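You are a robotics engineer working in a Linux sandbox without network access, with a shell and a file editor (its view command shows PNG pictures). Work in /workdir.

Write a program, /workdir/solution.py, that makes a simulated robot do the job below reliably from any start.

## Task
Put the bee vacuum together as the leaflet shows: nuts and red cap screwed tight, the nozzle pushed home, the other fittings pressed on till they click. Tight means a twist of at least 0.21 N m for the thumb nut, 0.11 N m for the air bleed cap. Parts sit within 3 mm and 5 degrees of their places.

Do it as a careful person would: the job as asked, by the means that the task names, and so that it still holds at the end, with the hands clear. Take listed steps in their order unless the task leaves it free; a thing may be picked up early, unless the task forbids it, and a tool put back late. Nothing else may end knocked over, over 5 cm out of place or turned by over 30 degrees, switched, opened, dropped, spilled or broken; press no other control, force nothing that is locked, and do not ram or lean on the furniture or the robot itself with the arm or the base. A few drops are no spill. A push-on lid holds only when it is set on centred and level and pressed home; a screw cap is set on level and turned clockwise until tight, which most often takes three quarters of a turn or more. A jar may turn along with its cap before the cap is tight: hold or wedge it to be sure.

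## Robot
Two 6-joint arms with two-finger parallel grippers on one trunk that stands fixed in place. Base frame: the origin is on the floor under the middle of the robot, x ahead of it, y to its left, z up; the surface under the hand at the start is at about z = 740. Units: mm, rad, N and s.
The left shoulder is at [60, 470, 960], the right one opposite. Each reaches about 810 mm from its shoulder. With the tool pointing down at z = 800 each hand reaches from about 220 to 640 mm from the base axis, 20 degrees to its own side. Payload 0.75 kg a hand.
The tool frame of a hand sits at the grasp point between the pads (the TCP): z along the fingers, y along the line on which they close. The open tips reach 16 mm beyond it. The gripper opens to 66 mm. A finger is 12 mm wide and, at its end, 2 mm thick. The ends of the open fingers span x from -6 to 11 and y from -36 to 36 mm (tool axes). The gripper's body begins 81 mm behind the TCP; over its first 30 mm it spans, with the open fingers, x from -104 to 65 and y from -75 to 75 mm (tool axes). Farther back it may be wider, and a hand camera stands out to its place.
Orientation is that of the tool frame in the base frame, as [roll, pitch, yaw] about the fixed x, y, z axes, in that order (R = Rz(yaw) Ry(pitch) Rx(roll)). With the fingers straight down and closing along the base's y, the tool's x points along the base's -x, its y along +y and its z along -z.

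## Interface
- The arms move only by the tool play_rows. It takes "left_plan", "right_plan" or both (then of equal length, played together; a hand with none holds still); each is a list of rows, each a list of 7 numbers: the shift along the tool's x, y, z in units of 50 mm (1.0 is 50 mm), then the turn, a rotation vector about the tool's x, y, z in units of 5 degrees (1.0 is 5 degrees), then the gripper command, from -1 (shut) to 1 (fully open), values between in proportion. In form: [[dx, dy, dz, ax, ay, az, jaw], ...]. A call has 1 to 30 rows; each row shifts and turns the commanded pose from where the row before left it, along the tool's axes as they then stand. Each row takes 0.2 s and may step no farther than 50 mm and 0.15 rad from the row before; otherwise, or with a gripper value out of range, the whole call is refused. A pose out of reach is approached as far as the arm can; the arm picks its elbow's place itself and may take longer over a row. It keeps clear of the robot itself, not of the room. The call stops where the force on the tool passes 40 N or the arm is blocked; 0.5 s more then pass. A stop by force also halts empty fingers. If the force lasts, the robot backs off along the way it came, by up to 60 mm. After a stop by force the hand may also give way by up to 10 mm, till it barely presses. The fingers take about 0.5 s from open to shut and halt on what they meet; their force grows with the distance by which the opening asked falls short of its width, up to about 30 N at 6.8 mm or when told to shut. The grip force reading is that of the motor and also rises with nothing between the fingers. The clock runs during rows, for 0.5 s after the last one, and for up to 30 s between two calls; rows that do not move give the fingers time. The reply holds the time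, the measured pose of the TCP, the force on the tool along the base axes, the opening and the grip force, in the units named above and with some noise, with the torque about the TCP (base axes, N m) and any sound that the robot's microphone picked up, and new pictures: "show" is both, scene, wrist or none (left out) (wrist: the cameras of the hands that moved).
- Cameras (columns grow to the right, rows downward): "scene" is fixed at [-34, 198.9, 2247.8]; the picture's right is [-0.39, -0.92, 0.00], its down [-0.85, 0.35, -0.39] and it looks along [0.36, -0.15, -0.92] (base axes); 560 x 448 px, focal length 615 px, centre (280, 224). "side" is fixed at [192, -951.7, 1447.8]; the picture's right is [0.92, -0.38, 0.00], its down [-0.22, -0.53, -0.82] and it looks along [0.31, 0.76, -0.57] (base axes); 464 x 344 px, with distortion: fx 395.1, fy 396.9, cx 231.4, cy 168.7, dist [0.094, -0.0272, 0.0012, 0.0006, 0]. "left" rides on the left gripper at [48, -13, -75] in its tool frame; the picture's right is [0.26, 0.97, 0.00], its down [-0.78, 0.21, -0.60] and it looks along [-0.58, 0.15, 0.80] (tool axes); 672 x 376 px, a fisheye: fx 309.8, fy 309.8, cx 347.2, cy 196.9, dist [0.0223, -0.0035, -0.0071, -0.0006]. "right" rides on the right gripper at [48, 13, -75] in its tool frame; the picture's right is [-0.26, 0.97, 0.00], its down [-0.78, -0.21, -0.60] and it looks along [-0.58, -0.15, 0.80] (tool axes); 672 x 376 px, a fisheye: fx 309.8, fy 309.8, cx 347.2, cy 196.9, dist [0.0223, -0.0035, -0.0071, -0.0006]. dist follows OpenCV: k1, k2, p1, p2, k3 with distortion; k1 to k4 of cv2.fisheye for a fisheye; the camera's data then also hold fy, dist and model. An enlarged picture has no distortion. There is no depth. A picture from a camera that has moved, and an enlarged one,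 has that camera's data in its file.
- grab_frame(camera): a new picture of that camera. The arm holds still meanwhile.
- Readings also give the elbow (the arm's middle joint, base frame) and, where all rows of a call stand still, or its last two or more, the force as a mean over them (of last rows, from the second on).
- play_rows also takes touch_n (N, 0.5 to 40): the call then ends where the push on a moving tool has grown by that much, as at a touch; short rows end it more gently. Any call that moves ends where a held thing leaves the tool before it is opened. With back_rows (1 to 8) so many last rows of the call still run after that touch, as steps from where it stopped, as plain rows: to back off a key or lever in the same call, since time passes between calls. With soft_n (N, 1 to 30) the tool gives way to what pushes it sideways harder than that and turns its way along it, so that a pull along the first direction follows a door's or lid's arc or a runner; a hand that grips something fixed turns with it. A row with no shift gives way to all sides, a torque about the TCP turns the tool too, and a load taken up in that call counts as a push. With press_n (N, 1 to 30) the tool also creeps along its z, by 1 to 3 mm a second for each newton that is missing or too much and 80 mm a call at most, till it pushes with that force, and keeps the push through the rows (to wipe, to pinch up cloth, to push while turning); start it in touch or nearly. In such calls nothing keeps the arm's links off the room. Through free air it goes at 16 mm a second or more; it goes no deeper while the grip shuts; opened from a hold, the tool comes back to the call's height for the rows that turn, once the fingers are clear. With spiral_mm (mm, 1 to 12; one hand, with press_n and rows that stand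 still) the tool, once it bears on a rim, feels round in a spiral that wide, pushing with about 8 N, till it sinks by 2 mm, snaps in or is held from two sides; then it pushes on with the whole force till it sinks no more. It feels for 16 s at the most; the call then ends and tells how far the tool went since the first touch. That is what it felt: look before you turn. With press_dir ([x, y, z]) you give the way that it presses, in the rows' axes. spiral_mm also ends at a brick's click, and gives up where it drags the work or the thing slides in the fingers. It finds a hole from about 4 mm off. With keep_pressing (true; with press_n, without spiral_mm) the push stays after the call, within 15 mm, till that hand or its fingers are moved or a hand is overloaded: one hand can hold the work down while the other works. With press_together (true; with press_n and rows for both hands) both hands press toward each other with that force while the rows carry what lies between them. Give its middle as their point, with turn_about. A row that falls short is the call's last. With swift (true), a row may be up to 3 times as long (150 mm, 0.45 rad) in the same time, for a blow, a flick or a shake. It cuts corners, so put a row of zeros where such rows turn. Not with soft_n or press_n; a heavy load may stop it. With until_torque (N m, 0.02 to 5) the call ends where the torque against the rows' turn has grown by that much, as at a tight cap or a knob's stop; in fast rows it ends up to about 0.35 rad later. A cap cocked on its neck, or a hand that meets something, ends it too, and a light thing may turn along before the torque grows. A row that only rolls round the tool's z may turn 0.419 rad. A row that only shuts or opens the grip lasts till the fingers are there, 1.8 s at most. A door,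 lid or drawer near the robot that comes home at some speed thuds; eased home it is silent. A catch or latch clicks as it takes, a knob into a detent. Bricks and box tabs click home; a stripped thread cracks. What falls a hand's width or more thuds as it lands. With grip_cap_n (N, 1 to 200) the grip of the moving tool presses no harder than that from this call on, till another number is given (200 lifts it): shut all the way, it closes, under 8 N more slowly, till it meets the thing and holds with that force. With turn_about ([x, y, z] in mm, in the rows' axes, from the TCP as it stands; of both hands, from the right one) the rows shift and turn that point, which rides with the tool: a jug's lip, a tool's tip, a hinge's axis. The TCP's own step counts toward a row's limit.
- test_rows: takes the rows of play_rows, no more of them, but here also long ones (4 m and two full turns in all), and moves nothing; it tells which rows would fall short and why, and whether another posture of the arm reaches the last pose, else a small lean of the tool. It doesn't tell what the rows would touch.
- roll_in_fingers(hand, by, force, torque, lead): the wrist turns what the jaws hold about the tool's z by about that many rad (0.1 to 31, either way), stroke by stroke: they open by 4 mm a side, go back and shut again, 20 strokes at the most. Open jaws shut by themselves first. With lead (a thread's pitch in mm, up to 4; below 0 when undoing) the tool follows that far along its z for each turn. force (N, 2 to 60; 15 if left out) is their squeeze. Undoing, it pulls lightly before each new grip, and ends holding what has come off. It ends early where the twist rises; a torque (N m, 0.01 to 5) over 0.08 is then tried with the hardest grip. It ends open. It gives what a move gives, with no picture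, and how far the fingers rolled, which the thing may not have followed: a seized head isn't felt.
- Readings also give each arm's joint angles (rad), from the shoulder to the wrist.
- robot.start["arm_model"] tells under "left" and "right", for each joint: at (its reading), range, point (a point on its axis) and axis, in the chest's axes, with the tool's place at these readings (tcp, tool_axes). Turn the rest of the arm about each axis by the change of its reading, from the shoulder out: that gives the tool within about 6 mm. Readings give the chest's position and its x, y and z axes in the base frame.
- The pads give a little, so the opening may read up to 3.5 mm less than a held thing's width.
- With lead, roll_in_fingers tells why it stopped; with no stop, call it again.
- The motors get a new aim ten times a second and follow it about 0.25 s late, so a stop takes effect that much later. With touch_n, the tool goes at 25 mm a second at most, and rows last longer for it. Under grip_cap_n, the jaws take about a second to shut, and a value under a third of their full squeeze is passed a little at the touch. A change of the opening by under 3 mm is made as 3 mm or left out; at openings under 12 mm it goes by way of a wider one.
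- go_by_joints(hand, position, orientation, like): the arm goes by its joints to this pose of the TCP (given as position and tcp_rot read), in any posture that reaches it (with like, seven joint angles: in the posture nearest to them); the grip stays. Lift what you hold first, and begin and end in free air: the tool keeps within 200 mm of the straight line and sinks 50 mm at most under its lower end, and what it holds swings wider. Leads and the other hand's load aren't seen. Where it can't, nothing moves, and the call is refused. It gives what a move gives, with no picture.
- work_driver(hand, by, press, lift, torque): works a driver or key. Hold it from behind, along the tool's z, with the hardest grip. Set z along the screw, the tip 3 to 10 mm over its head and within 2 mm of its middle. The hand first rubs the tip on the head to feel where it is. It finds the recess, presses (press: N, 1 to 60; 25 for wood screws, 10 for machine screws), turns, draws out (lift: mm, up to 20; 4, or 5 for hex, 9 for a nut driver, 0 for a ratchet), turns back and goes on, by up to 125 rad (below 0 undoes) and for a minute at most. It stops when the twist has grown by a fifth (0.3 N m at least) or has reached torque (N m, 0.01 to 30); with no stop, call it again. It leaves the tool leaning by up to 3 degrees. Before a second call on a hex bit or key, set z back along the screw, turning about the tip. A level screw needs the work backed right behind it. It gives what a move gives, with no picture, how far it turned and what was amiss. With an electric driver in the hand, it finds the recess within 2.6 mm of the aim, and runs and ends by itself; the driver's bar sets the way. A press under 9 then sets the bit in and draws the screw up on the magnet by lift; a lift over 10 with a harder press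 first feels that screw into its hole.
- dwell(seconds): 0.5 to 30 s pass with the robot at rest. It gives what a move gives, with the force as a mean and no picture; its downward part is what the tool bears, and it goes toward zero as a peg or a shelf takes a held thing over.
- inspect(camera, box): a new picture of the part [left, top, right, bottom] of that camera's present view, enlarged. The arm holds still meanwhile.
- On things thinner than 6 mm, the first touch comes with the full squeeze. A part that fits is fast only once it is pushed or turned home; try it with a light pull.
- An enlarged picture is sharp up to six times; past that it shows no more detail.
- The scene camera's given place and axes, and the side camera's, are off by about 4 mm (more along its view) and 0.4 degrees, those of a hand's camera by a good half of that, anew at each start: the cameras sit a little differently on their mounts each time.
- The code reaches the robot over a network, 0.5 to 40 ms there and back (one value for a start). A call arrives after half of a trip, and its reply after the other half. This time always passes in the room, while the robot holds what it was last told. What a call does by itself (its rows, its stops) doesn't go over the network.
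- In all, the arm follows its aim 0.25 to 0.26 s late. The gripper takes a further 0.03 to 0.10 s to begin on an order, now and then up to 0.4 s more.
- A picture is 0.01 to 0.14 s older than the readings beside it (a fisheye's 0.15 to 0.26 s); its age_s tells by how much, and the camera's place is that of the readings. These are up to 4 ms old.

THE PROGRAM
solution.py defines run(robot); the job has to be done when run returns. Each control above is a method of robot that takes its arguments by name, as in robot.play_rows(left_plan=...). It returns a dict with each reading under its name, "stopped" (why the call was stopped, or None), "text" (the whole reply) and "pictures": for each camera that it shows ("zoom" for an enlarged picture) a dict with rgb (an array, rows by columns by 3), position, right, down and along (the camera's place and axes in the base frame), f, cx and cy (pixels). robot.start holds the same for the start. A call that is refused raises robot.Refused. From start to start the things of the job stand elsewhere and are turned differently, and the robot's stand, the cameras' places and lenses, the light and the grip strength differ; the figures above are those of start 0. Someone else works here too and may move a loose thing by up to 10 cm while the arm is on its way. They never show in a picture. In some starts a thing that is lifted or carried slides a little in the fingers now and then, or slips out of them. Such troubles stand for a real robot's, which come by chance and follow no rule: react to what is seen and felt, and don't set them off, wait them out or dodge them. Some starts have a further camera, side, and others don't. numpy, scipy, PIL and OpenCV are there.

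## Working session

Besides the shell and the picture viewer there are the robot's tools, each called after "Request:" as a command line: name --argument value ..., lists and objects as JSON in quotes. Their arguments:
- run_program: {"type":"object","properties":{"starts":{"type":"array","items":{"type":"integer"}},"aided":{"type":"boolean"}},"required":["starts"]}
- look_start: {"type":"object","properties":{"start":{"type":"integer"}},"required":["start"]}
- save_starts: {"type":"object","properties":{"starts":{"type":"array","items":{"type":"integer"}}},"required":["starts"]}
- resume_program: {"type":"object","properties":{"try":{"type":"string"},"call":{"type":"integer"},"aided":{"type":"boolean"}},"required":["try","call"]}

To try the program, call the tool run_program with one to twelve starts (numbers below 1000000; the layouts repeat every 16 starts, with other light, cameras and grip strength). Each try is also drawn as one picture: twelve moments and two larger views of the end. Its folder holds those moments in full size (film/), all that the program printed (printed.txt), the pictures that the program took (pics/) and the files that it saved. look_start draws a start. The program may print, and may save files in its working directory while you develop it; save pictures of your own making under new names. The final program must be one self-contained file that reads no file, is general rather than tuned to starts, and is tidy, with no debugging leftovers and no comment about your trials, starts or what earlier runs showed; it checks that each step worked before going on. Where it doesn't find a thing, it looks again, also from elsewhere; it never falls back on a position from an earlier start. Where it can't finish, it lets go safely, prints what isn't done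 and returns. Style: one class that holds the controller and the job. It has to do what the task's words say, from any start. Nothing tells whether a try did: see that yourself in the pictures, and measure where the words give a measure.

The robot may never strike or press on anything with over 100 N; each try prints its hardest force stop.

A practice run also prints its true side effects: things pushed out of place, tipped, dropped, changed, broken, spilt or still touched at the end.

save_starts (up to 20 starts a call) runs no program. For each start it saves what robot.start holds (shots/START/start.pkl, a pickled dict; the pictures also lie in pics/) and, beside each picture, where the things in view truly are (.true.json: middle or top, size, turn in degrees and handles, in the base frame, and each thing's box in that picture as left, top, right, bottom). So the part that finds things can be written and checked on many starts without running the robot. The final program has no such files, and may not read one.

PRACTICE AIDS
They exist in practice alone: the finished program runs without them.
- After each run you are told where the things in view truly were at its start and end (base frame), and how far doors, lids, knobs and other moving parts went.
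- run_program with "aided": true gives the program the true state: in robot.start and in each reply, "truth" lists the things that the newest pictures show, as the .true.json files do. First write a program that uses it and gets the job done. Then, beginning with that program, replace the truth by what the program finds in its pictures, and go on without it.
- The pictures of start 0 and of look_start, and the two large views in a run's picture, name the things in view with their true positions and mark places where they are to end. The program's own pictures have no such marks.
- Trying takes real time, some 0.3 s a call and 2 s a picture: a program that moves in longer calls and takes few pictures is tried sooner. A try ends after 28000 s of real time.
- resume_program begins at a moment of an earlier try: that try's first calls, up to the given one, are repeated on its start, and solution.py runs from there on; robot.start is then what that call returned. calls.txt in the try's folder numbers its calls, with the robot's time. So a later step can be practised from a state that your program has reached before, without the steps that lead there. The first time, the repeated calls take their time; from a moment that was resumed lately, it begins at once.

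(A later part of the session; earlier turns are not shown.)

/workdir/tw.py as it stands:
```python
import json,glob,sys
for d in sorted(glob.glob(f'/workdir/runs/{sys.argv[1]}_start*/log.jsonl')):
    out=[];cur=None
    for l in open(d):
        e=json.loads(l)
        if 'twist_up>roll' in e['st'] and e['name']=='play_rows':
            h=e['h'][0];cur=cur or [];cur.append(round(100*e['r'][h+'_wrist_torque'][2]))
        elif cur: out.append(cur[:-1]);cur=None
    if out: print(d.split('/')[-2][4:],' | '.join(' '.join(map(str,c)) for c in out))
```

```bash
cd /workdir && cat src/e_parts.py src/e_survey.py
```

```text
# ---------------------------------------------------------------- what is known of each part

STROKE = 5.5  # of the wrist when it turns a nut
WRIST_FRICTION = 0.08  # N m
SEATING_TWIST = 0.12  # N m, at which a part counts as run down
TWIST_MARGIN = 0.06  # N m
GENTLE = 7.0  # N, the most that a part is pushed with before it has entered its seat
TRIES = 6  # of each step
PATIENCE = 3600  # s, after which a step is not tried again
LEAST_MERIT = 4.5
SURE_SHARE = 0.72
GOOD_SHARE = 0.5  # of a model's edges must be found in a picture
PINCH = at(3, 0, 10)  # the point between the pads at which things are taken
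ANY_TILT = (0, 12, 24, 34, 44, 50, 56, 62, 68, 90, 136)  # the last two take things that have toppled
FEELING_ROUND = ((0, 0), (0, 0), (1.3, 0), (-1.3, 0), (0, 1.3), (0, -1.3), (2.6, 0), (-2.6, 0), (0, 2.6), (0, -2.6))


def part(pinch, width, seat, entry, force, tilts=(0, 12, 24), round=True, wall=0.0, wide=False, lift=0.0, hover=0.0,
         thumb=None, tight=0.0):
    """pinch, width: the height at which it is taken, and its width there; wall: its radius, if it is taken by the wall;
    seat: its place on the can; entry: how far before that it first meets the rest; lift: from how far it has to come;
    hover: how far above the seat the fingers run out of room; force: what presses it home; tilts: of the hand that fits it;
    wide: it hides the can from the hand that holds it; tight: the twist asked for, if it is screwed on;
    thumb: where, and how far open, the fingertips can press it till it clicks, if it does."""
    return Record(pinch=pinch, width=width, seat=seat, entry=entry, force=force, tilts=tilts, round=round, wall=wall,
                  wide=wide, lift=lift or entry + 22, hover=hover, thumb=thumb, tight=tight)


SITE = at(372, 126, TABLE, -53 * DEG)  # where the left hand reaches all threads from above, and the right one the inlet
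PLATE_TOP = at(z=129)
NOZZLE_SEAT = ELBOW_TUBE @ at(z=50, yaw=np.pi / 2)
STEEP = (0, 12, 24, 34)
PARTS = {
    'can': part(108, 22, ORIGIN, 0, 0, round=False),
    'board': part(0, 0, ORIGIN, 0, 0, round=False),
    'leaflet': part(0, 0, ORIGIN, 0, 0, round=False),
    'tin': part(0, 0, ORIGIN, 0, 0),
    'cage': part(93, 2, at(z=6), 14, 4, wall=49, wide=True, lift=140),
    'cage top': part(17, 30, at(z=100), 6, 26, thumb=((0, 0, 9), 44)),
    'ring': part(9, 8, at(z=115), 6, 3, wall=79.5, wide=True, hover=7),
    'plate': part(16, 28, at(z=123), 14, 8, STEEP, round=False, wide=True),
    'nut': part(11, 27.4, PLATE_TOP, 9, 3, (0,), tight=0.21),
    'cap': part(11, 28.6, PLATE_TOP @ BLEED_NECK, 12, 3, (0,), tight=0.11),
    'filter': part(16.5, 39, PLATE_TOP @ MOTOR_SEAT, 9, 12),
    'motor': part(50, 54, PLATE_TOP @ MOTOR_SEAT, 20, 30, STEEP, thumb=((0, 0, 75), 14)),
    'battery': part(38, 30, PLATE_TOP @ BATTERY_BAY, 13, 28, STEEP, round=False, thumb=((0, 0, 49), 14)),
    'muffler': part(14, 45, PLATE_TOP @ MOTOR_SEAT @ at(z=65), 12, 28, STEEP, thumb=((0, 0, 26), 14)),
    'elbow': part(33, 28, PLATE_TOP, 20, 28, (32, 40, 48, 56), round=False, wide=True, thumb=((0, -5, 62), 14)),
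    'nozzle': part(33, 34, PLATE_TOP @ NOZZLE_SEAT, 25, 2, (0, 7, 14, 21)),
}
FIXTURES = ('board', 'leaflet', 'tin')
ON_SIDE, UPSIDE_DOWN = rot(y=-90 * DEG), rot(y=180 * DEG)
TOPPLED = {**dict.fromkeys(('cage', 'filter', 'nozzle'), [ON_SIDE]), 'battery': [ON_SIDE, rot(x=90 * DEG), UPSIDE_DOWN],
           **dict.fromkeys(('nut', 'cap', 'motor', 'muffler'), [ON_SIDE, UPSIDE_DOWN])}
LUG_GRASPS = [lug @ pose(down(heading * DEG, tilt * DEG), (3, 0, 110)) @ inv(PINCH)
              for lug in LUGS for heading, tilt in ((0, 0), (180, 0), (180, 25), (180, 50))]
TUBE_GRASPS = [pose(rot(y=roll * DEG) @ down(side * np.pi / 2, side * pitch * DEG), (0, -25, 55)) @ inv(PINCH) @ at(z=-2)
               for roll in (0, -25, 25, -75, 75, -99, 99) for pitch in (15, 0, -15, -30, -45, -60) for side in (1, -1)]


def grasps(hand, kind, tilts):
    """Tool poses, in a part's axes, that take it with the fingers leaning by one of the tilts, each with its awkwardness.

    Without tilts: all that will do for shifting it, also those that are askew or short of its middle."""
    spec, result = PARTS[kind], []
    if kind == 'elbow' and not tilts:
        return [(grasp, 0) for grasp in TUBE_GRASPS]
    ways = product(tilts, [0], [0]) if tilts else product(ANY_TILT, (0, -15, 15) if kind == 'battery' else [0], (0, 7, 13))
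    for tilt, askew, short in ways:
        lean = tilt * DEG
        if (short and (not 40 < tilt < 80 or spec.width < 30 or kind == 'nozzle')) or (tilt > 80 and kind not in TOPPLED):
            continue
        if kind == 'elbow':  # by its upright leg, with the hand over the tube, it can be pressed on in one go
            poses = [pose(down(-np.pi / 2, -lean), (0, -1, spec.pinch))]
        elif kind == 'nozzle':
            poses = [pose(CRADLE[:3, :3].T @ down(0, lean), (0, 0, spec.pinch))]
        else:
            height = spec.pinch - 6 + 6 * abs(np.cos(lean)) + 5.5 * np.sin(lean)
            point = (-short, -SIDE[hand] * spec.wall, height if tilt < 100 else SHAPES[kind].high[2] - height)
            headings = [0] if spec.round else (0, 90) if kind == 'battery' else range(0, 360, 15)
            poses = [at(yaw=(heading + askew) * DEG) @ pose(down(0, lean), point) for heading in headings]
        pinch = at(0.5, 0, 10) if spec.tight and not tilt else PINCH
        result += [(T @ inv(pinch), tilt + 6 * abs(askew) + 5 * short) for T in poses]
    return result


def alike(kind, T):
    """The poses in which a part looks and fits as at pose T."""
    turns = {'nozzle': (0, -12, 12, -24, 24), 'battery': (0, 180)}.get(kind, range(0, 360, 15 if PARTS[kind].round else 360))
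    return [T @ at(yaw=turn * DEG) for turn in turns]


def toppled(thing):
    return thing.kind in TOPPLED and thing.kind != 'nozzle' and lean_of(thing.T) > 1


def sits(kind, seat, T, short=np.inf):
    """Whether a part at pose T is in its seat, or ready to be pressed home. short: by how much the hand fell short of that."""
    spec, off = PARTS[kind], inv(seat) @ T
    return (norm(off[:2, 3]) < 3 and off[2, 3] > -7 and min(off[2, 3], short) < (6 if spec.thumb else 2)
            and lean_of(off) < (8 if spec.thumb else 4) * DEG and (spec.round or abs(np.sin(yaw_of(off))) < 0.1))


def width_for(kind, grasp):
    return 46 if kind == 'battery' and abs(grasp[1, 1]) > 0.7 else PARTS[kind].width


def opening_for(kind, grasp):
    return min(66, width_for(kind, grasp) + (12 if kind in ('elbow', 'nozzle') else 22))


# ---------------------------------------------------------------- finding things anywhere on the table

# Red over green and blue over green, then the least and the most brightness: logarithms, against the table's wood.
GREEN, RED, ORANGE = (-0.27, 0.0, -1.2, 0.1), (0.33, -0.01, -0.8, 0.3), (0.24, -0.19, -0.6, 0.4)
YELLOW, BLUE = (-0.01, -0.27, -0.8, 0.5), (-0.3, 0.45, -0.8, 0.3)
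PALE, DARK = (-0.07, 0.14, -0.35, 0.8), (-0.07, 0.15, -1.6, -0.25)
COLOURS = {'leaflet': PALE, 'can': GREEN, 'plate': PALE, 'ring': RED, 'tin': PALE, 'cage top': YELLOW, 'cage': YELLOW,
           'nozzle': BLUE, 'elbow': PALE, 'motor': DARK, 'muffler': BLUE, 'battery': ORANGE, 'filter': PALE, 'cap': RED,
           'nut': YELLOW}
TABLE_SIZE = np.array([695, 1245])
MID_TABLE = np.array([(320, -300), (620, 300)])
FARTHEST = 850  # from a shoulder


def project(view, points):
    return pixels(view, apply(inv(view.camera), points))


def on_level(view, uv, z):
    """The points at height z that these pixels show."""
    rays = np.c_[(np.reshape(uv, (-1, 2)) - view.centre) / view.f, np.ones(np.size(uv) // 2)] @ view.camera[:3, :3].T
    return view.camera[:3, 3] + rays * (z - view.camera[2, 3]) / np.minimum(rays[:, 2:], -0.05)


def pixels_over(view, extent, z):
    """The pixels that show a level rectangle, given by its least and its greatest x and y."""
    height, width = view.image.shape[:2]
    v, u = np.mgrid[2:height:4, 2:width:4]
    xy = on_level(view, np.c_[u.ravel(), v.ravel()], z)[:, :2]
    inside = np.all((xy > extent[0]) & (xy < extent[1]), axis=1).reshape(u.shape)
    return cv2.resize(inside.astype(np.uint8), (width, height), interpolation=cv2.INTER_NEAREST).astype(bool)


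def pixels_beside(view, things):
    """The pixels that none of these things covers."""
    mask = np.zeros(view.image.shape[:2], np.uint8)
    for thing in things:
        points = apply(thing.T, SHAPES[thing.kind].points)
        if thing.kind == 'leaflet':
            points = np.r_[points, points * (1, 1, 0) + (0, 0, TABLE)]
        if apply(inv(view.camera), points)[:, 2].min() > 30 and thing.kind != 'board':
            cv2.fillConvexPoly(mask, cv2.convexHull(project(view, points).astype(np.int32)), 1)
    return cv2.dilate(mask, np.ones((7, 7))) == 0


def stitch(whole, tiles, scale):
    """Joins enlarged pictures into one, each brought to the brightness of the whole picture."""
    size = scale * np.array(whole['rgb'].shape[1::-1])
    coarse = cv2.resize(np.asarray(whole['rgb']), tuple(size)).astype(np.float32)
    rgb = coarse.copy()
    for tile in tiles:
        k = scale * whole['f'] / tile['f']
        shift = scale * np.array([whole['cx'], whole['cy']]) - 0.5 - k * (np.array([tile['cx'], tile['cy']]) - 0.5)
        fine = cv2.warpAffine(np.float32(tile['rgb']), np.c_[k * np.eye(2), shift], tuple(size), borderValue=(-1e6,) * 3)
        inside = fine[..., 0] >= 0
        rgb[inside] = fine[inside] * np.median((coarse[inside][::17] + 1) / (fine[inside][::17] + 1), axis=0)
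    return dict(whole, rgb=np.clip(rgb, 0, 255).astype(np.uint8), **{key: scale * whole[key] for key in ('f', 'cx', 'cy')})


def tones_of(view, wood):
    """Hue and brightness of each pixel against those of the wood, which most of the given pixels show."""
    red, green, blue = np.moveaxis(view.image - np.median(view.image[wood][::7], axis=0), 2, 0)
    return red - green, blue - green, (red + green + blue) / 3


def coloured(tones, colour):
    """How well each pixel has this colour, from 0 to 1."""
    red, blue, darkest, brightest = colour
    along = (tones[0] * red + tones[1] * blue) / (red ** 2 + blue ** 2)
    aside = abs(tones[1] * red - tones[0] * blue) / (red ** 2 + blue ** 2)
    return np.clip(2 * (along - 0.6 * aside - 0.2), 0, 1) * ((along < 2.4) & (tones[2] > darkest) & (tones[2] < brightest))


def unlike_wood(tones):
    return np.clip(12 * (np.hypot(tones[0], tones[1]) - 0.05), 0, 1)


def table_extent(view, tones):
    """The least and the greatest x and y of the table top: a rectangle of its size that holds the most wood."""
    wood = (np.hypot(tones[0], tones[1]) < 0.07 + np.clip(tones[2], 0, 0.04)) & (abs(tones[2]) < 0.4)
    spots = np.moveaxis(np.mgrid[0:1300:5, -1100:1100:5, TABLE:TABLE + 1][..., 0], 0, 2)
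    uv = project(view, spots.reshape(-1, 3)).reshape(*spots.shape[:2], 2)
    wood = cv2.remap(np.float32(wood) - 0.4, np.float32(uv), None, cv2.INTER_NEAREST)
    held = cv2.blur(wood, tuple(TABLE_SIZE[::-1] // 5), borderType=cv2.BORDER_CONSTANT)
    middle = spots.reshape(-1, 3)[held.argmax(), :2]
    return np.array([middle - TABLE_SIZE / 2, middle + TABLE_SIZE / 2])


def filling(shape):
    """Points spread through a shape's bodies."""
    points = np.random.default_rng(0).uniform(shape.low, shape.high, (3000, 3))
    return points[distance_to(shape, points) < 0][:150]


def resting(kind, turn):
    """The pose of a thing that lies on the table, turned like this."""
    return pose(turn, (0, 0, -(SHAPES[kind].points @ turn[2]).min()))


def rests(kind, toppled=False):
    """The poses in which a thing is left on the table, and if asked for, those in which it may end after a fall."""
    if kind == 'elbow':
        turns = rot(x=37 * DEG), rot(x=18 * DEG), rot(y=99 * DEG), rot(y=-99 * DEG)
        return [resting(kind, turn) for turn in turns] + [at(z=PEG[2, 3] + 1) @ LEAN_ON_PEG]
    return [CRADLE if kind == 'nozzle' else ORIGIN] + [resting(kind, turn) for turn in TOPPLED.get(kind, ()) if toppled]


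def still_there(view, kind, T, blockers):
    shape = SHAPES[kind]
    near, _ = search(view, shape, T, around(T, 10, 1.5), blockers)
    return fit(view, shape, near, (5, 5, 0.5, 0.02, 0.02, 0.05), blockers, (5, 3, 2.5)).share > 0.62


def fits_at(view, kind, poses, x, y, blockers, count=3):
    """The likeliest fits of a thing whose middle is about at x and y and which rests in one of these poses."""
    shape, options = SHAPES[kind], []
    radius, scale = disc_of(shape, poses[0])[2], norm((x, y, TABLE) - view.camera[:3, 3]) / view.f
    pitch = max(2.5 * scale, radius / 22, 0.8)
    for rest in poses:
        level = abs(rest[2, 2]) > 0.99 and PARTS[kind].round
        within, yaws = (8 + 0.7 * radius, (0,)) if level else (8 + 0.25 * radius, span(12 * DEG, 1.5 * pitch / radius))
        starts = [at(x, y, TABLE, yaw * DEG) @ at(*-apply(rest, filling(shape)).mean(0)[:2]) @ rest
                  for yaw in ((0,) if level else (-24, 0, 24) if kind == 'leaflet' else range(0, 360, 24))]
        options += sorted((search(view, shape, T, around(T, within, pitch, (0,), yaws), blockers, pitch / scale) for T in starts),
                          key=SECOND)[-4:]
    lean, reach = 0.1 if kind == 'elbow' else 0.02 if kind == 'leaflet' else 0.003, max(7, 2 * pitch / scale)
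    return [fit(view, shape, T, (9, 9, 0.5, lean, lean, 0.2), blockers, (reach, 5, 3, 2.5))
            for T, _ in sorted(options, key=SECOND, reverse=True)[:count]]


def blobs(view, colour, kind, rest, table):
    """Places on the table where an outlined patch of colour has about the size of such a thing, the clearest first."""
    height = TABLE + apply(rest, filling(SHAPES[kind]))[:, 2].mean()
    allowed = pixels_over(view, table, height)
    if not allowed.any():
        return
    middle = on_level(view, np.argwhere(allowed)[:, ::-1].mean(0), TABLE)[0]
    half = int(disc_of(SHAPES[kind], rest)[2] * view.f / norm(middle - view.camera[:3, 3])) + 2
    colour, wide = (colour * allowed).astype(np.float32), int(1.2 * half)
    ridges = ridge_maps(view, 0)
    outlined = np.min([cv2.blur(m, (wide + 1,) * 2) for m in ridges[::2] + ridges[1::2]], axis=0)
    clarity = cv2.blur(colour, (2 * half + 1,) * 2) - cv2.blur(colour, (4 * half + 1,) * 2)
    clarity *= cv2.resize(outlined, clarity.shape[::-1]) + 0.001
    least = 0.03 * clarity.max() + 1e-6
    for _ in range(8):
        v, u = np.unravel_index(clarity.argmax(), clarity.shape)
        if clarity[v, u] <= least:
            return
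        clarity[max(v - half, 0):v + half + 1, max(u - half, 0):u + half + 1] = 0
        top, left = max(v - wide, 0), max(u - wide, 0)
        moments = cv2.moments(colour[top:v + wide + 1, left:u + wide + 1])
        yield on_level(view, (left + moments['m10'] / moments['m00'], top + moments['m01'] / moments['m00']), height)[0, :2]


def spot(view, colour, kind, poses, table, blockers, least):
    """The best fit of a thing, resting in one of these poses, among the patches of its colour; or None."""
    body, best = filling(SHAPES[kind]), None
    for x, y in blobs(view, colour, kind, poses[0], table):
        if kind not in FIXTURES and min(norm((x, y) - shoulder(hand)[:2]) for hand in HANDS) > FARTHEST:
            continue
        for found in fits_at(view, kind, poses, x, y, blockers):
            uv = project(view, apply(found.T, body))
            uv = uv[in_picture(view, uv)].astype(int)
            found.colour = colour[uv[:, 1], uv[:, 0]].sum() / len(body)
            found.quality = found.share + 0.4 * found.colour
            if found.colour > 0.2 and found.share > least and (best is None or found.quality > best.quality):
                best = found
        if best and best.quality > 1.15:
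            break
    return best
```

```bash
cd /workdir && cat src/f_control.py
```

```text
class BeeVacuumJob:
    """The controller of both arms and the steps of the leaflet."""

    def __init__(self, robot):
        self.robot = robot
        self.reading = robot.start
        self.parts = [Record(kind=kind, T=None, seat=ORIGIN, built=kind == 'can', fast=False, lost=True, sought=False, misses=0)
                      for kind in (*COLOURS, 'nut', 'nut', 'board')]
        self.table = None
        self.troubles = []
        self.clicks = 0
        self.popped = False
        self.scene_shift = np.zeros(3)
        self.arms = {}
        for hand in HANDS:
            mount = inv(self.read(hand)) @ camera_pose(robot.start['pictures'][hand])
            self.arms[hand] = Record(offset=np.zeros(6), bias=np.zeros(6), lag=np.zeros(6), aim=self.read(hand),
                                     goal=joints(hand, self.read(hand)), opening=66.0, held=None, grasp=None,
                                     source=None, mount=mount)

    @property
    def things(self):
        """The parts and fixtures that have been found."""
        return [thing for thing in self.parts if thing.T is not None]

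    def thing(self, kind):
        return next(thing for thing in self.parts if thing.kind == kind)

    # ------------------------------------------------------------ moving

    def call(self, control, **arguments):
        """Calls one of the robot's controls and notes what was heard meanwhile."""
        reply = getattr(self.robot, control)(**arguments)
        for sound in re.findall(r'\b(snap|click|pop)\b', reply['text']):
            self.clicks, self.popped = self.clicks + (sound != 'pop'), sound == 'pop'
        return reply

    def read(self, hand):
        rotation = Rotation.from_euler('xyz', self.reading[hand + '_tcp_rot']).as_matrix()
        return pose(rotation, self.reading[hand + '_position'])

    def angles(self, hand):
        return joints(hand, self.read(hand)) + self.arms[hand].offset

    def tool(self, hand):
        return forward(hand, self.angles(hand))

    def force(self, hand):
        return np.array(self.reading.get(hand + '_mean force', self.reading[hand + '_ft_force']), float)

    def width(self, hand):
        return self.reading[hand + '_width']

    def anchor(self, hand):
        """Makes the robot aim so that the arm stays as it is. Rows go on from that aim, so it has to be known exactly."""
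        arm, before = self.arms[hand], self.reading
        arm.goal, arm.lag = joints(hand, self.read(hand)), np.zeros(6)
        arm.aim = forward(hand, np.clip(arm.goal + play(hand, arm.goal)[0] + arm.bias, JOINT_LOW, JOINT_HIGH))
        try:
            reply = self.call('go_by_joints', hand=hand, position=arm.aim[:3, 3].tolist(), like=list(before[hand + '_joint angles']),
                              orientation=Rotation.from_matrix(arm.aim[:3, :3]).as_euler('xyz').tolist())
            self.reading = {**reply, 'stopped': before.get('stopped'), 'text': before.get('text', '')}
        except self.robot.Refused:
            arm.aim = self.read(hand)

    def follow(self, hand, path, push=None):
        """Runs through true joint angles, a row each, aiming ahead by the joints' sag and play and by what a push takes."""
        arm, aims = self.arms[hand], []
        for q in path:
            goal = np.clip(q - arm.offset, JOINT_LOW, JOINT_HIGH)
            middle, half = play(hand, goal)
            extra = np.zeros(6) if push is None else GIVE * (levers(hand, q) @ push)
            arm.lag = np.clip(arm.lag + (6 * (goal - arm.goal) + 2 * extra) / half, -1, 1)
            arm.goal = goal
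            aims.append(np.clip(goal + middle + half * arm.lag + arm.bias + extra, JOINT_LOW, JOINT_HIGH))
        shortfalls = 0
        while aims:
            aims = in_rows(hand, joints(hand, arm.aim), aims)
            rows = []
            for q in aims[:30]:
                way, arm.aim = gap(arm.aim, forward(hand, q)), forward(hand, q)
                rows.append([*(way[:3] / 50), *(way[3:] / (5 * DEG)), arm.opening / 33 - 1])
            self.play_rows(hand, rows)
            if self.reading['stopped']:
                raise RuntimeError(f"the {hand} arm was stopped: {self.reading['stopped']}")
            short = re.search(r'out of reach.*?row (\d+)', self.reading['text'])
            aims = aims[int(short[1]) + 2 * shortfalls if short else 30:]
            if short:
                goal, shortfalls = arm.goal, shortfalls + 1
                self.anchor(hand)
                if shortfalls > 4:
                    raise RuntimeError(f'the {hand} arm does not reach that far')
                arm.goal = goal

    def play_rows(self, hand, rows, **options):
        arm = self.arms[hand]
        self.reading = self.call('play_rows', **{hand + '_plan': np.array(rows, float).tolist()}, **options)
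        if self.reading['stopped']:
            self.anchor(hand)
        if arm.held:
            arm.held.T = self.tool(hand) @ inv(arm.grasp)

    def goal(self, hand):
        return forward(hand, self.arms[hand].goal + self.arms[hand].offset)

    def straight(self, hand, A, B, pace):
        way = gap(A, B)
        return [joints(hand, between(A, B, share)) for share in eased(max(norm(way[:3]), 250 * norm(way[3:])), pace)]

    def glide(self, hand, T, pace=25):
        """Moves the tool along a straight line, by pace mm a row."""
        path = self.straight(hand, self.goal(hand), T, pace)
        self.follow(hand, path + path[-1:] * 3)

    def settle(self, hand, T, within=0.6, along=1.2, point=(3, 0, 10), axes=np.eye(3)):
        """Corrects the aim in free air until a point of the tool is where pose T has it; returns what is left.

        The limits hold across and along the last of the axes. The wrist joints stick and slip,
        so the last millimetres are left to the waist, the elbow and the shoulder."""
        arm = self.arms[hand]
        wanted = joints(hand, T) - arm.offset
        for attempt in range(11):
            q, tool = self.angles(hand), self.tool(hand)
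            miss, askew = (apply(T, point) - apply(tool, point)) @ axes, norm(gap(tool, T)[3:])
            slack = 1 + 0.08 * attempt
            if attempt == 10 or (norm(miss[:2]) < within * slack and abs(miss[2]) < along * slack and askew < 1.2 * DEG):
                break
            change = joints(hand, T) - q
            if norm(miss) < 4 and askew < 0.9 * DEG:
                used = [0, 1, 2] if abs(miss[2]) > 0.8 * along else [0, 2]
                weights = np.array([1, 1, 0.15])
                change = np.zeros(6)
                change[used] = np.linalg.lstsq((levers(hand, q)[used] @ axes * weights).T, miss * weights, rcond=None)[0]
                change[abs(change) < 0.04 * DEG] = 0
            if attempt > 1 and np.any(abs(arm.goal + change - wanted) > MOST_CORRECTION) and norm(gap(self.goal(hand), tool)[:3]) > 12:
                arm.bias = np.zeros(6)
                self.anchor(hand)
                raise RuntimeError(f'the {hand} hand is held up by something')
            self.follow(hand, [arm.goal + arm.offset + change])
        arm.bias, arm.goal = np.clip(arm.bias + arm.goal - wanted, -2.5 * DEG, 2.5 * DEG), wanted
        return norm(miss[:2])

    def press(self, hand, T, force, direction=(0, 0, -1), entry=100.0, keep=False):
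        """Goes along a line towards pose T and on until it pushes with this force, or a click is heard.

        It stays gentle until it is nearer to T than entry. Returns how far it is short of T."""
        direction, push, aside = np.array(direction, float), 0.0, np.zeros(3)
        rest, clicks = -self.force(hand) @ direction, self.clicks
        depth = (apply(self.tool(hand), PINCH[:3, 3]) - apply(T, PINCH[:3, 3])) @ direction
        for _ in range(40):
            lead = 2.0 if push else max(2.0, -0.3 * depth)
            try:
                self.follow(hand, [joints(hand, pose(None, aside + direction * (depth + lead)) @ T)] * 2, direction * push)
            except RuntimeError:
                if 'force' not in self.reading['stopped']:
                    raise
                return (apply(T, PINCH[:3, 3]) - apply(self.tool(hand), PINCH[:3, 3])) @ direction
            miss = apply(T, PINCH[:3, 3]) - apply(self.tool(hand), PINCH[:3, 3])
            before, depth = depth, -miss @ direction
            felt = -self.force(hand) @ direction - rest
            self.trace(hand, T, depth, push, felt)
            limit = force if -depth < entry - 2.5 else min(force, GENTLE)
            if depth > 7 or self.clicks > clicks or (depth - before < 0.7 and (felt > limit or push > 1.5 * limit)):
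                break
            if depth - before < 0.7:
                push += np.clip(0.8 * (limit - felt), 2, 8)
            elif not push:
                aside += 0.6 * (miss + depth * direction)
        if not keep:
            self.follow(hand, [joints(hand, pose(None, aside + direction * depth) @ T)] * 2)
        return -depth

    def haul(self, hand, path):
        """Drags a load along a path, pulling harder where the arm stays behind, and slackens at the end."""
        ahead = np.zeros(6)
        pieces = [path[first:first + 6] for first in range(0, len(path), 6)] + [path[-1:]] * 4
        for piece in pieces:
            self.follow(hand, [q + ahead for q in piece + piece[-1:]])
            behind = piece[-1] - self.angles(hand)
            ahead = np.clip(ahead + 0.8 * behind * (1, 0.5, 1, 0.5, 0.5, 1), -7 * DEG, 7 * DEG)
            way = gap(self.tool(hand), forward(hand, path[-1]))
            if norm(way[:3]) < 4 and norm(way[3:]) < 2 * DEG:
                break
        self.follow(hand, [self.angles(hand)] * 3)

    def roll(self, hand, angle, pace=0.4, **options):
        """Turns the wrist's last joint alone, by pace rad a row. Tells whether it was stopped."""
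        arm, count = self.arms[hand], int(abs(angle) / pace) + 1
        rows = [[0.0] * 5 + [turn / (5 * DEG), arm.opening / 33 - 1] for turn in [angle / count] * count + [0.0] * 2]
        arm.aim, arm.goal = arm.aim @ at(yaw=angle), arm.goal + (0, 0, 0, 0, 0, angle)
        self.play_rows(hand, rows, **options)
        return bool(self.reading['stopped'])

    def trace(self, *details):
        pass

    def grip(self, hand, opening, **options):
        """Opens or shuts the fingers; the arm keeps its aim."""
        self.arms[hand].opening = opening
        self.play_rows(hand, [[0.0] * 6 + [opening / 33 - 1]] * 3, **options)

    def obstacles(self, *without):
        held = [arm.held for arm in self.arms.values()]
        return [(SHAPES[thing.kind], thing.T) for thing in self.things
                if not any(thing is other for other in (*held, *without))]

    def path_room(self, hand, path):
        arm, obstacles = self.arms[hand], self.obstacles()
        points = np.r_[HAND_BODY, [p for back in (0, 25, 50) for p in finger_corners(arm.opening, back)]]
        if arm.held:
            points = np.r_[points, apply(inv(arm.grasp), SHAPES[arm.held.kind].points[::3])]
        swept = np.vstack([apply(forward(hand, np.clip(q, JOINT_LOW, JOINT_HIGH)), points) for q in path])
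        return min(clearance(swept, obstacles).min(), swept[:, 2].min() - TABLE + 5, off_trunk(swept) + 10)

    def travel(self, hand, T):
        """Goes up as far as is needed, across by the joints, and down to T."""
        start, routes = self.goal(hand), []
        for height in np.arange(min(max(start[2, 3], T[2, 3]), 1150), 1160, 20):
            up, down_ = climb(hand, start, height), climb(hand, T, height)[::-1]
            a, b = up[-1], down_[0]
            length = max(1.2 * norm(forward(hand, b)[:3, 3] - forward(hand, a)[:3, 3]), 300 * abs(b - a).max())
            across = [a + share * (b - a) for share in np.linspace(0, 1, 3 + int(length / 20))]
            route = up + [a + share * (b - a) for share in eased(length, 42)] + down_
            routes.append((min(self.path_room(hand, up[3:] + across + down_[:-3]), 22), -height, route))
            if routes[-1][0] == 22:
                break
        path = max(routes, key=lambda route: route[:2])[2]
        self.follow(hand, path + path[-1:] * 3)

    def park(self, hand):
        """Takes the arm out of the other one's way and out of the scene camera's view of the table."""
        T = pose(down(1.2 * SIDE[hand]), (170, 740 * SIDE[hand], 1080))
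        if norm(self.tool(hand)[:3, 3] - T[:3, 3]) > 40:
            self.travel(hand, T)

    def take_turn(self, hand):
        """Moves the other arm aside unless it is there already."""
        other = OTHER[hand]
        if self.tool(other)[1, 3] * SIDE[other] < 400:
            self.travel(other, pose(down(), (330, 480 * SIDE[other], 1020)))

    # ------------------------------------------------------------ looking

    def hand_picture(self, hand, box):
        picture = self.call('inspect', camera=hand, box=[int(v) for v in box])['pictures']['zoom']
        view = make_view(picture, self.tool(hand) @ self.arms[hand].mount)
        view.read, view.tool = joints(hand, self.read(hand)), self.tool(hand)
        view.fingers = (finger_model(self.width(hand)), view.tool)
        return view

    def look(self, hand, points, margin=10):
        """An enlarged picture from the hand of the region that holds these points."""
        lens = self.robot.start['pictures'][hand]
        local = apply(inv(self.tool(hand) @ self.arms[hand].mount), points)
        aside = np.hypot(local[:, 0], local[:, 1]) + 1e-9
        uv = lens['f'] * np.minimum(np.arctan2(aside, local[:, 2]), 0.85)[:, None] * local[:, :2] / aside[:, None]
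        uv += (lens['cx'], lens['cy'])
        pad = lens['f'] * margin / np.linalg.norm(local, axis=1).mean()
        middle, half = (uv.max(0) + uv.min(0)) / 2, np.maximum((uv.max(0) - uv.min(0)) / 2 + pad, 50)
        size = np.array(lens['rgb'].shape[1::-1])
        low, high = np.clip(middle - half, (110, 0), size - (170, 60)), np.clip(middle + half, (170, 60), size - (90, 0))
        return self.hand_picture(hand, [*low, *high])

    def blockers(self, view, thing):
        """What may stand between the hand's camera and a thing."""
        return [(SHAPES[other.kind], other.T) for other in self.things
                if other is not thing and norm(other.T[:3, 3] - thing.T[:3, 3]) < 260] + [view.fingers]

    def find_in(self, view, thing, within, yaw=0.0, doubt=(20, 20, 3, 0.01, 0.01, 0.2), heights=(-4, 0, 4)):
        """Finds a thing within so many mm of where it is thought to be."""
        shape, blockers, T = SHAPES[thing.kind], self.blockers(view, thing), thing.T
        scale = norm(view.camera[:3, 3] - apply(T, (shape.low + shape.high) / 2)) / view.f
        pitch, turn = max(4 * scale, within / 14), 1.5 / norm(shape.high[:2])
        for reach, pitch, lifts, yaws in ((within, pitch, heights, span(yaw, pitch * turn)),
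                                          (pitch + 1, pitch / 2.5, span(3, 1.5), span(min(yaw, pitch * turn), pitch * turn / 2))):
            T, _ = search(view, shape, T, around(T, reach, pitch, lifts, yaws), blockers, pitch / scale)
        return best_fit(view, shape, T, doubt, blockers)

    def points_of(self, thing):
        return apply(thing.T, SHAPES[thing.kind].points)

    def look_at(self, hand, thing, within=12, yaw=None, lean=0.008):
        """Looks at a thing that stands still and notes its pose, and as thing.seen how it appeared. Tells whether it was seen."""
        lying = lean_of(thing.T) > 0.2
        yaw = (0.0 if PARTS[thing.kind].round and not lying else within / 100) if yaw is None else yaw
        lean = 0.1 if thing.kind == 'elbow' and not thing.built else lean
        doubt = (within / 2, within / 2, min(3, within / 2), lean, lean, max(yaw / 2, 0.01))
        thing.seen = thing.T
        view = self.look(hand, self.points_of(thing), within + 4)
        found = self.find_in(view, thing, within, yaw, doubt)
        if found.share < SURE_SHARE:
            wider = self.find_in(view, thing, within + 22, yaw and yaw + 0.25, np.add(doubt, (8, 8, 1, 0, 0, yaw and 0.1)))
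            found = wider if wider.share > found.share + 0.05 else found
        if found.share < GOOD_SHARE or found.count < 25:
            return False
        self.move_thing(thing, found.T if lean > 0.05 else pose(self.turned_to(thing.T, found.T)[:3, :3], found.T[:3, 3]))
        thing.seen = found.T
        return True

    def turned_to(self, T, like):
        """Pose T, turned about the vertical so that it comes nearest to the pose like."""
        return pose(rot(z=yaw_of(pose(like[:3, :3] @ T[:3, :3].T))) @ T[:3, :3], T[:3, 3])

    def move_thing(self, thing, T):
        """Notes a new pose; what is built into the can goes along with it."""
        thing.T = T
        if thing.built and thing.kind in ('can', 'plate'):
            for other in self.things:
                if other.built:
                    other.T = T @ inv(thing.seat) @ other.seat

    def build_in(self, thing, seat):
        thing.built, thing.seat, thing.T = True, seat, self.thing('can').T @ seat

    # ------------------------------------------------------------ calibration

    def find_mount(self, hand):
        """Learns from the open fingertips where the hand's camera truly sits."""
        arm = self.arms[hand]
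        view = self.hand_picture(hand, [187, 36, 507, 356])
        shape, moves = view.fingers[0], span(9, 1)
        T, _ = search(view, shape, view.tool, view.tool @ shifts(moves, moves, moves))
        found = fit(view, shape, T, (5, 5, 5, 0.004, 0.004, 0.004), prior=view.tool)
        if found.share < GOOD_SHARE:
            return False
        arm.mount = inv(found.T) @ view.camera
        return True

    def viewpoint(self, hand, thing, turn, tilt, distance):
        """A pose from which the hand sees the whole thing, as near to the wished one as the arm can take."""
        target = apply(thing.T, (0, 0, SHAPES[thing.kind].high[2] * 0.7))
        azimuth = np.arctan2(*(target - shoulder(hand))[1::-1])
        for attempt in range(8):
            R = down(azimuth + turn * 0.85 ** attempt, tilt + 0.1 * attempt)
            T = pose(R, target - R @ (48 - 0.35 * distance, 0, 0.94 * distance - 75))
            if T[2, 3] > TABLE + 90 and hand_room(hand, T, 66, self.obstacles()) > 35:
                return T
            distance += 12
        return None

    def calibrate(self):
        """Finds each joint's reading error from pictures of the large parts, taken in various postures."""
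        marks = [self.thing(kind) for kind in ('can', 'plate', 'ring')]
        first, sightings = [mark.T for mark in marks], []
        for hand in HANDS:
            self.take_turn(hand)
            near = min(marks[1:], key=lambda mark: norm(mark.T[:3, 3] - shoulder(hand)))
            mounted, seen = False, 0
            for mark, turn, tilt in ((near, 0, 0), (near, 1.2, 0.15), (near, -1.2, 0.15), (marks[0], 0, 0.3),
                                     (marks[0], 0.7, 0.5), (marks[0], -0.7, 0.5), (near, 0.3, 0.6)):
                T = self.viewpoint(hand, mark, turn, tilt, 250)
                if T is None:
                    continue
                with suppress(RuntimeError):
                    self.travel(hand, T)
                mounted = mounted or self.find_mount(hand)
                within = (60, 35, 25)[min(seen, 2)]
                view = self.look(hand, self.points_of(mark), within)
                found = self.find_in(view, mark, within, 0 if mark.kind == 'ring' else 0.1,
                                     (30, 30, 30, 0.15, 0.15, 0.15), span(within / 2, 12))
                found = fit(view, SHAPES[mark.kind], found.T, (30, 30, 30, 0.15, 0.15, 0.15), [view.fingers])
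                if mounted and found.share > GOOD_SHARE:
                    seen += 1
                    sightings.append(Record(hand=hand, read=view.read, seen=inv(view.camera) @ found.T,
                                            mark=[m.kind for m in marks].index(mark.kind), information=found.information))
                    self.solve_offsets(marks, first, sightings)
            if seen < 3:
                raise RuntimeError(f"the {hand} hand's camera could not be calibrated")
        self.scene_shift = np.mean([mark.T[:3, 3] - T[:3, 3] for mark, T in zip(marks, first)], axis=0)
        for thing in self.things:
            if not any(thing is mark for mark in marks):
                thing.T = pose(None, self.scene_shift) @ thing.T
        self.table += self.scene_shift[:2]

    def solve_offsets(self, marks, first, sightings):
        usual = np.tile([2, 0.4, 0.6, 4, 1.5, 3], 2) * DEG
        floor = np.diag(np.array([0.4, 0.4, 0.6, 0.003, 0.003, 0.003]) ** 2)
        weights = [np.linalg.cholesky(np.linalg.inv(np.linalg.inv(s.information + 1e-3 * np.eye(6)) + floor)).T
                   for s in sightings]

        def misfit(x):
            result = [x[:12] / usual, x[12:] / np.tile([10, 10, 0.05], len(marks))]
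            for s, weight in zip(sightings, weights):
                offset = x[:12].reshape(2, 6)[HANDS.index(s.hand)]
                dx, dy, yaw = x[12:].reshape(-1, 3)[s.mark]
                seen = forward(s.hand, s.read + offset) @ self.arms[s.hand].mount @ s.seen
                place = at(dx, dy) @ first[s.mark] @ at(yaw=yaw)
                result.append(weight @ gap(seen, self.turned_to(place, seen) if marks[s.mark].kind == 'ring' else place))
            return np.concatenate(result)

        x = least_squares(misfit, np.zeros(12 + 3 * len(marks)), x_scale='jac').x
        solution = least_squares(misfit, x, loss='cauchy', f_scale=2.5, x_scale='jac')
        for hand, offset in zip(HANDS, solution.x[:12].reshape(2, 6)):
            self.arms[hand].offset = offset
        for mark, T, (dx, dy, yaw) in zip(marks, first, solution.x[12:].reshape(-1, 3)):
            mark.T = at(dx, dy) @ T @ at(yaw=yaw)
        return solution.fun
```

```bash
cd /workdir && cat src/h_screwing.py; python tw.py 077 2>&1 | tail -60; nproc; uptime
```

```text
    # ------------------------------------------------------------ threads

    def twist(self, hand):
        """The torque with which the hand turns clockwise, seen from above."""
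        return self.reading[hand + '_wrist_torque'][2]

    def wound_back(self, hand, T, start=-STROKE / 2):
        """Tool pose T, rolled to where a stroke begins."""
        return T @ at(yaw=start - joints(hand, T)[5])

    def find_stud(self, hand, seat):
        """Looks past the held nut at its stud, which has play in the plate's hole. Returns the seat on that stud."""
        plate, shape = self.thing('plate'), SHAPES['stud']
        self.travel(hand, self.thing('can').T @ seat @ at(z=36) @ self.arms[hand].grasp @ at(-17))
        self.expect(hand, plate, 10)
        T = plate.seen @ inv(plate.seat) @ seat
        view = self.look(hand, apply(T, shape.points), 6)
        found = best_fit(view, shape, search(view, shape, T, around(T, 2, 0.2))[0], (1, 1, 0.15, 0.005, 0.005, 0.01))
        return seat @ at(*gap(T, found.T)[:2]) if found.share > GOOD_SHARE else seat

    def start_thread(self, hand, middle):
        """Sets the held part on its thread and turns it till it withstands a light pull."""
        arm, can, plate = self.arms[hand], self.thing('can'), self.thing('plate')
        thing = arm.held
        entry = PARTS[thing.kind].entry
        for aside in FEELING_ROUND[:7]:
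            seat = upright(inv(can.T) @ self.wound_back(hand, can.T @ middle @ arm.grasp) @ inv(arm.grasp))
            seat = at(*middle[:3, 3], yaw_of(seat))
            seat = (self.find_stud(hand, seat) if thing.kind == 'nut' else seat) @ at(*np.multiply(aside, 0.5))
            self.carry_to(hand, plate, seat, entry + 20)
            if norm(inv(arm.grasp)[:2, 3]) > 2.5 or arm.grasp[2, 2] > -np.cos(4 * DEG):
                raise RuntimeError(f'the {thing.kind} sits askew in the fingers')
            self.press(hand, self.line_up(hand, plate, seat, entry + 3) @ arm.grasp, 3, keep=True)
            self.roll(hand, STROKE, 0.2, until_torque=SEATING_TWIST + 0.05)
            low = self.tool(hand)
            self.glide(hand, raised(low, 7), 3)
            self.check_hold(hand)
            self.look_at(hand, plate, 8, lean=0.05)
            place = inv(plate.seen @ inv(plate.seat) @ seat) @ thing.T
            self.trace(place)
            if place[2, 3] < entry + 1:
                self.glide(hand, low, 3)
                arm.held = None
                self.build_in(thing, seat)
                self.grip(hand, PARTS[thing.kind].width + 16)
                return
            self.glide(hand, raised(low, 25), 10)
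            self.roll(hand, -STROKE)
        raise RuntimeError(f'the {thing.kind} does not take on its thread')

    def reach_over(self, thing):
        """Brings open fingers round a part that is on its thread. Returns the hand."""
        spec, obstacles = PARTS[thing.kind], self.obstacles(thing)

        def around_it(hand, height):
            return self.wound_back(hand, pose(down(), apply(thing.T, (0, 0, spec.pinch + height))) @ at(z=-10))

        hand = max(HANDS, key=lambda hand: hand_room(hand, around_it(hand, 26), spec.width + 18, obstacles))
        self.take_turn(hand)
        self.arms[hand].opening = spec.width + 18
        self.travel(hand, around_it(hand, 26))
        self.expect(hand, self.thing('plate'), 10)
        self.look_at(hand, thing, 8)
        self.settle(hand, around_it(hand, 26), 2, 3)
        self.glide(hand, around_it(hand, 2), 10)
        return hand

    def regrip(self, hand, thing, start, forth=0.3):
        """Rolls the open fingers back and shuts them on a part that is on its thread, so far forth of the wrist's axis."""
        spec, middle = PARTS[thing.kind], at(forth, 0, 10)
        self.roll(hand, start - self.angles(hand)[5])
        if not self.look_at(hand, thing, 6) or norm((thing.T - self.tool(hand) @ middle)[:2, 3]) > 7:
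            raise RuntimeError(f'the {thing.kind} is not seen between the fingers')
        T = self.wound_back(hand, pose(down(), apply(thing.T, (0, 0, spec.pinch))), start) @ inv(middle)
        self.follow(hand, [joints(hand, T)] * 2)
        if self.settle(hand, T, 0.6, 1.2, middle[:3, 3]) > 2.5:
            raise RuntimeError(f'the fingers do not get round the {thing.kind}')
        self.grip(hand, 0)
        if abs(self.width(hand) - spec.width + 1.5) > 3:
            raise RuntimeError(f'the fingers shut to {self.width(hand)} mm on the {thing.kind}')

    def ungrip(self, hand, thing):
        thing.T = pose(thing.T[:3, :3], apply(self.tool(hand), (0, 0, 10 + PARTS[thing.kind].pinch)))
        self.grip(hand, PARTS[thing.kind].width + 16)

    def stroke(self, hand, thing):
        """Turns a part on by one stroke of the wrist. Tells whether it met a stop."""
        self.regrip(hand, thing, -STROKE / 2)
        stopped = self.roll(hand, STROKE, 0.25, until_torque=SEATING_TWIST)
        self.ungrip(hand, thing)
        return stopped

    def twist_up(self, hand, thing):
        """Turns a seated part by small steps until the wrist feels well over the twist asked for. Tells whether it did.

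        The pads lie across the arm's stiff direction, so that the part is not pushed out between them."""
        wanted = PARTS[thing.kind].tight + WRIST_FRICTION + TWIST_MARGIN
        self.regrip(hand, thing, -2.0, 1.5)
        start = self.tool(hand)
        for _ in range(30):
            missing, walked = wanted - self.twist(hand), norm((self.tool(hand) - start)[:2, 3]) > 3
            if missing <= 0 or walked or self.angles(hand)[5] > -0.3 or self.roll(hand, np.clip(missing, 0.06, 0.2), 0.05):
                break
            self.trace(hand)
        tight = self.twist(hand) >= wanted and not self.reading['stopped']
        self.roll(hand, -0.7 * np.clip(self.twist(hand), 0, wanted))
        self.ungrip(hand, thing)
        return tight

    def tighten(self, hand, thing):
        for _ in range(12):
            if (thing.fast or self.stroke(hand, thing)) and self.twist_up(hand, thing):
                thing.fast = True
                return
            thing.fast = False
        raise RuntimeError(f'the {thing.kind} does not get tight')
start33 33 33 37 | 6 8 -3 6 9 6 4 4 13 | 17 14 17 43 | 10 23 28 28 29 34 40 | 19 41 | 44 | 38 | 33
start34 3 18 33 36 | -1 6 5 14 15 19 10 12 35 | 18 25 | 26 27 30 32 35 | 17 14 | 11 17 40 | 15 11 25 38 | 7 35 | 44
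start35 10 29 24 18 36 | 8 12 13 10 13 14 21 19 19 17 | 19 19 17 21 26 26 19 49 | 10 20 28 32 32 38 | 53 | 27 16 18 45 | 39 | 44
start37 13 26 30 33 35 | 11 11 6 16 17 16 22 20 25 22 | 33 30 23 8 45 | 26 30 40 | 25 6 26 | 24 13 39 | 33 30 20 4 | 40 | 33 35 | 40
start38 4 20 28 26 31 41 | 5 10 11 12 12 6 7 6 9 | 17 27 23 22 29 37 | 20 1 24 24 27 31 34 39 | 36 | 37 | 17 44 | 26
start39 23 18 5 29 | 35 | 11 8 21 12 17 25 | 29 24 12 1 36 | 6 31 38 | 35 | 38 | 1 35 | 17 38
start40 -7 19 20 27 35 | 1 3 5 4 4 15 20 14 15 | 38 | 21 21 33 34 35 | 22 10 20 39 | 43 | 18 4 40 | 36
start41 12 1 13 14 26 7 29 15 16 | 10 10 1 | 7 -20 | 9 19 | 28 | 14 28 21 6 5 -26 | 11 10 0 11 20 49 | 13 19 14 19 20 12 23 24 22 22 26 | 7 8 18 21 29 22 24 9 19 17 11 | 11 18 25 28 30 28 34 34 36 | 12 12 10 17 10 6 17 17 21 | 8 20 22 25 22 21 19 37 | 13 28 28 5 18 | 4 28 21 8 3 37 | 3 1 -2 7 0 1 3 5 14 | 28 30 29 36 | 24 17 2 29 31 35 | 21 23 22 24 25
start42 10 1 -3 18 19 38 | 1 1 6 12 8 10 5 4 | 12 11 5 12 10 19 28 29 21 15 22 | 31 24 13 12 45 | 20 17 1 | 40 | -5 47 | 33 22 -5 20 | 32 27 21 4 | 33 30 26 14 17 42 | 32 36 | 17 30
start44 13 19 29 36 | 6 13 13 12 22 21 11 26 35 | 24 26 28 25 15 25 39 | 13 34 46 | 24 25 | 24 30 | 20 29 29 33 35 | 29 35 | 21 41
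2
 02:56:06 up 19:46,  0 users,  load average: 0.16, 0.17, 0.18
```

```bash
cd /workdir && grep -n "" runs/077_start33/printed.txt | sed -n '/22 elbow/,$p' | cut -c1-200 | head -70; grep -n "PEG\|CRADLE" src/b_models.py
```

```text
122:# 22 elbow: call 1173 clock 1818 cpu 97 ov262
123: shift elbow right to [ 562. -587.]
124: take elbow right at [ 552. -335.  755.] lean 39 tilt 6 merit 5.2 call 1176
125:   width 26.8 grasp off [-0.2  0.2 -0.3  0.5  0.5 -0.6]
126:   inserted, short 11.5 clicks 4
127: take elbow right at [ 561. -587.  748.] lean 7 tilt 47 merit 2.5 call 1202
128:!! call 1205 ov273 put_on>fetch>take>take>lay_hold>approach>expect the elbow is not where it was seen
129:Trying again, since the elbow is not where it was seen.
130:# 22 elbow: call 1223 clock 1919 cpu 109 ov273
131: shift elbow right to [ 561. -587.]
132: take elbow right at [ 446. -463.  762.] lean 98 tilt 27 merit 2.2 call 1225
133:  [1234 play_rows] stopped in row 6 (right hand): the held thing left the tool; the commanded pose is now the measured one
134:!! call 1235 ov276 put_on>fetch>shift>shift>take>take>glide>follow>follow the right arm was stopped: stopped in row 6 (right hand): the held thing left the tool; the commanded pose is now the meas
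135:Trying again, since the right arm was stopped: stopped in row 6 (right hand): the held thing left the tool; the commanded pose is now the measured one.
136:# 22 elbow: call 1252 clock 1969 cpu 117 ov276
137: shift elbow right to [ 562. -583.]
138: take elbow right at [ 437. -465.  762.] lean 98 tilt 27 merit 1.1 call 1254
139:   width 27.7 grasp off [ 1.6 -1.1  1.7 -5.  -2.   5.7]
140:   inserted, short 1.7 clicks 4
141:!! WATCHDOG
142:end: call 1291 clock 2029.3 cpu 119
67:PEG = at(65, 0, 8)
68:LEAN_ON_PEG = pose(rot(x=7 * DEG))
69:CRADLE = pose(rot(y=-np.pi / 2), (0, 1, 25))
124:    pieces = [block((-100, -27.7, 0), (93, 27.7, 8)), tube(14, 0, 0, 16, PEG), circle(14, 16, PEG), circle(14, 0, PEG, 20),
125:              flank(14, 0, 14, 16, PEG, 5), circle(2.9, 8, at(25), 8), circle(2.9, 8, at(-91), 8)]
```

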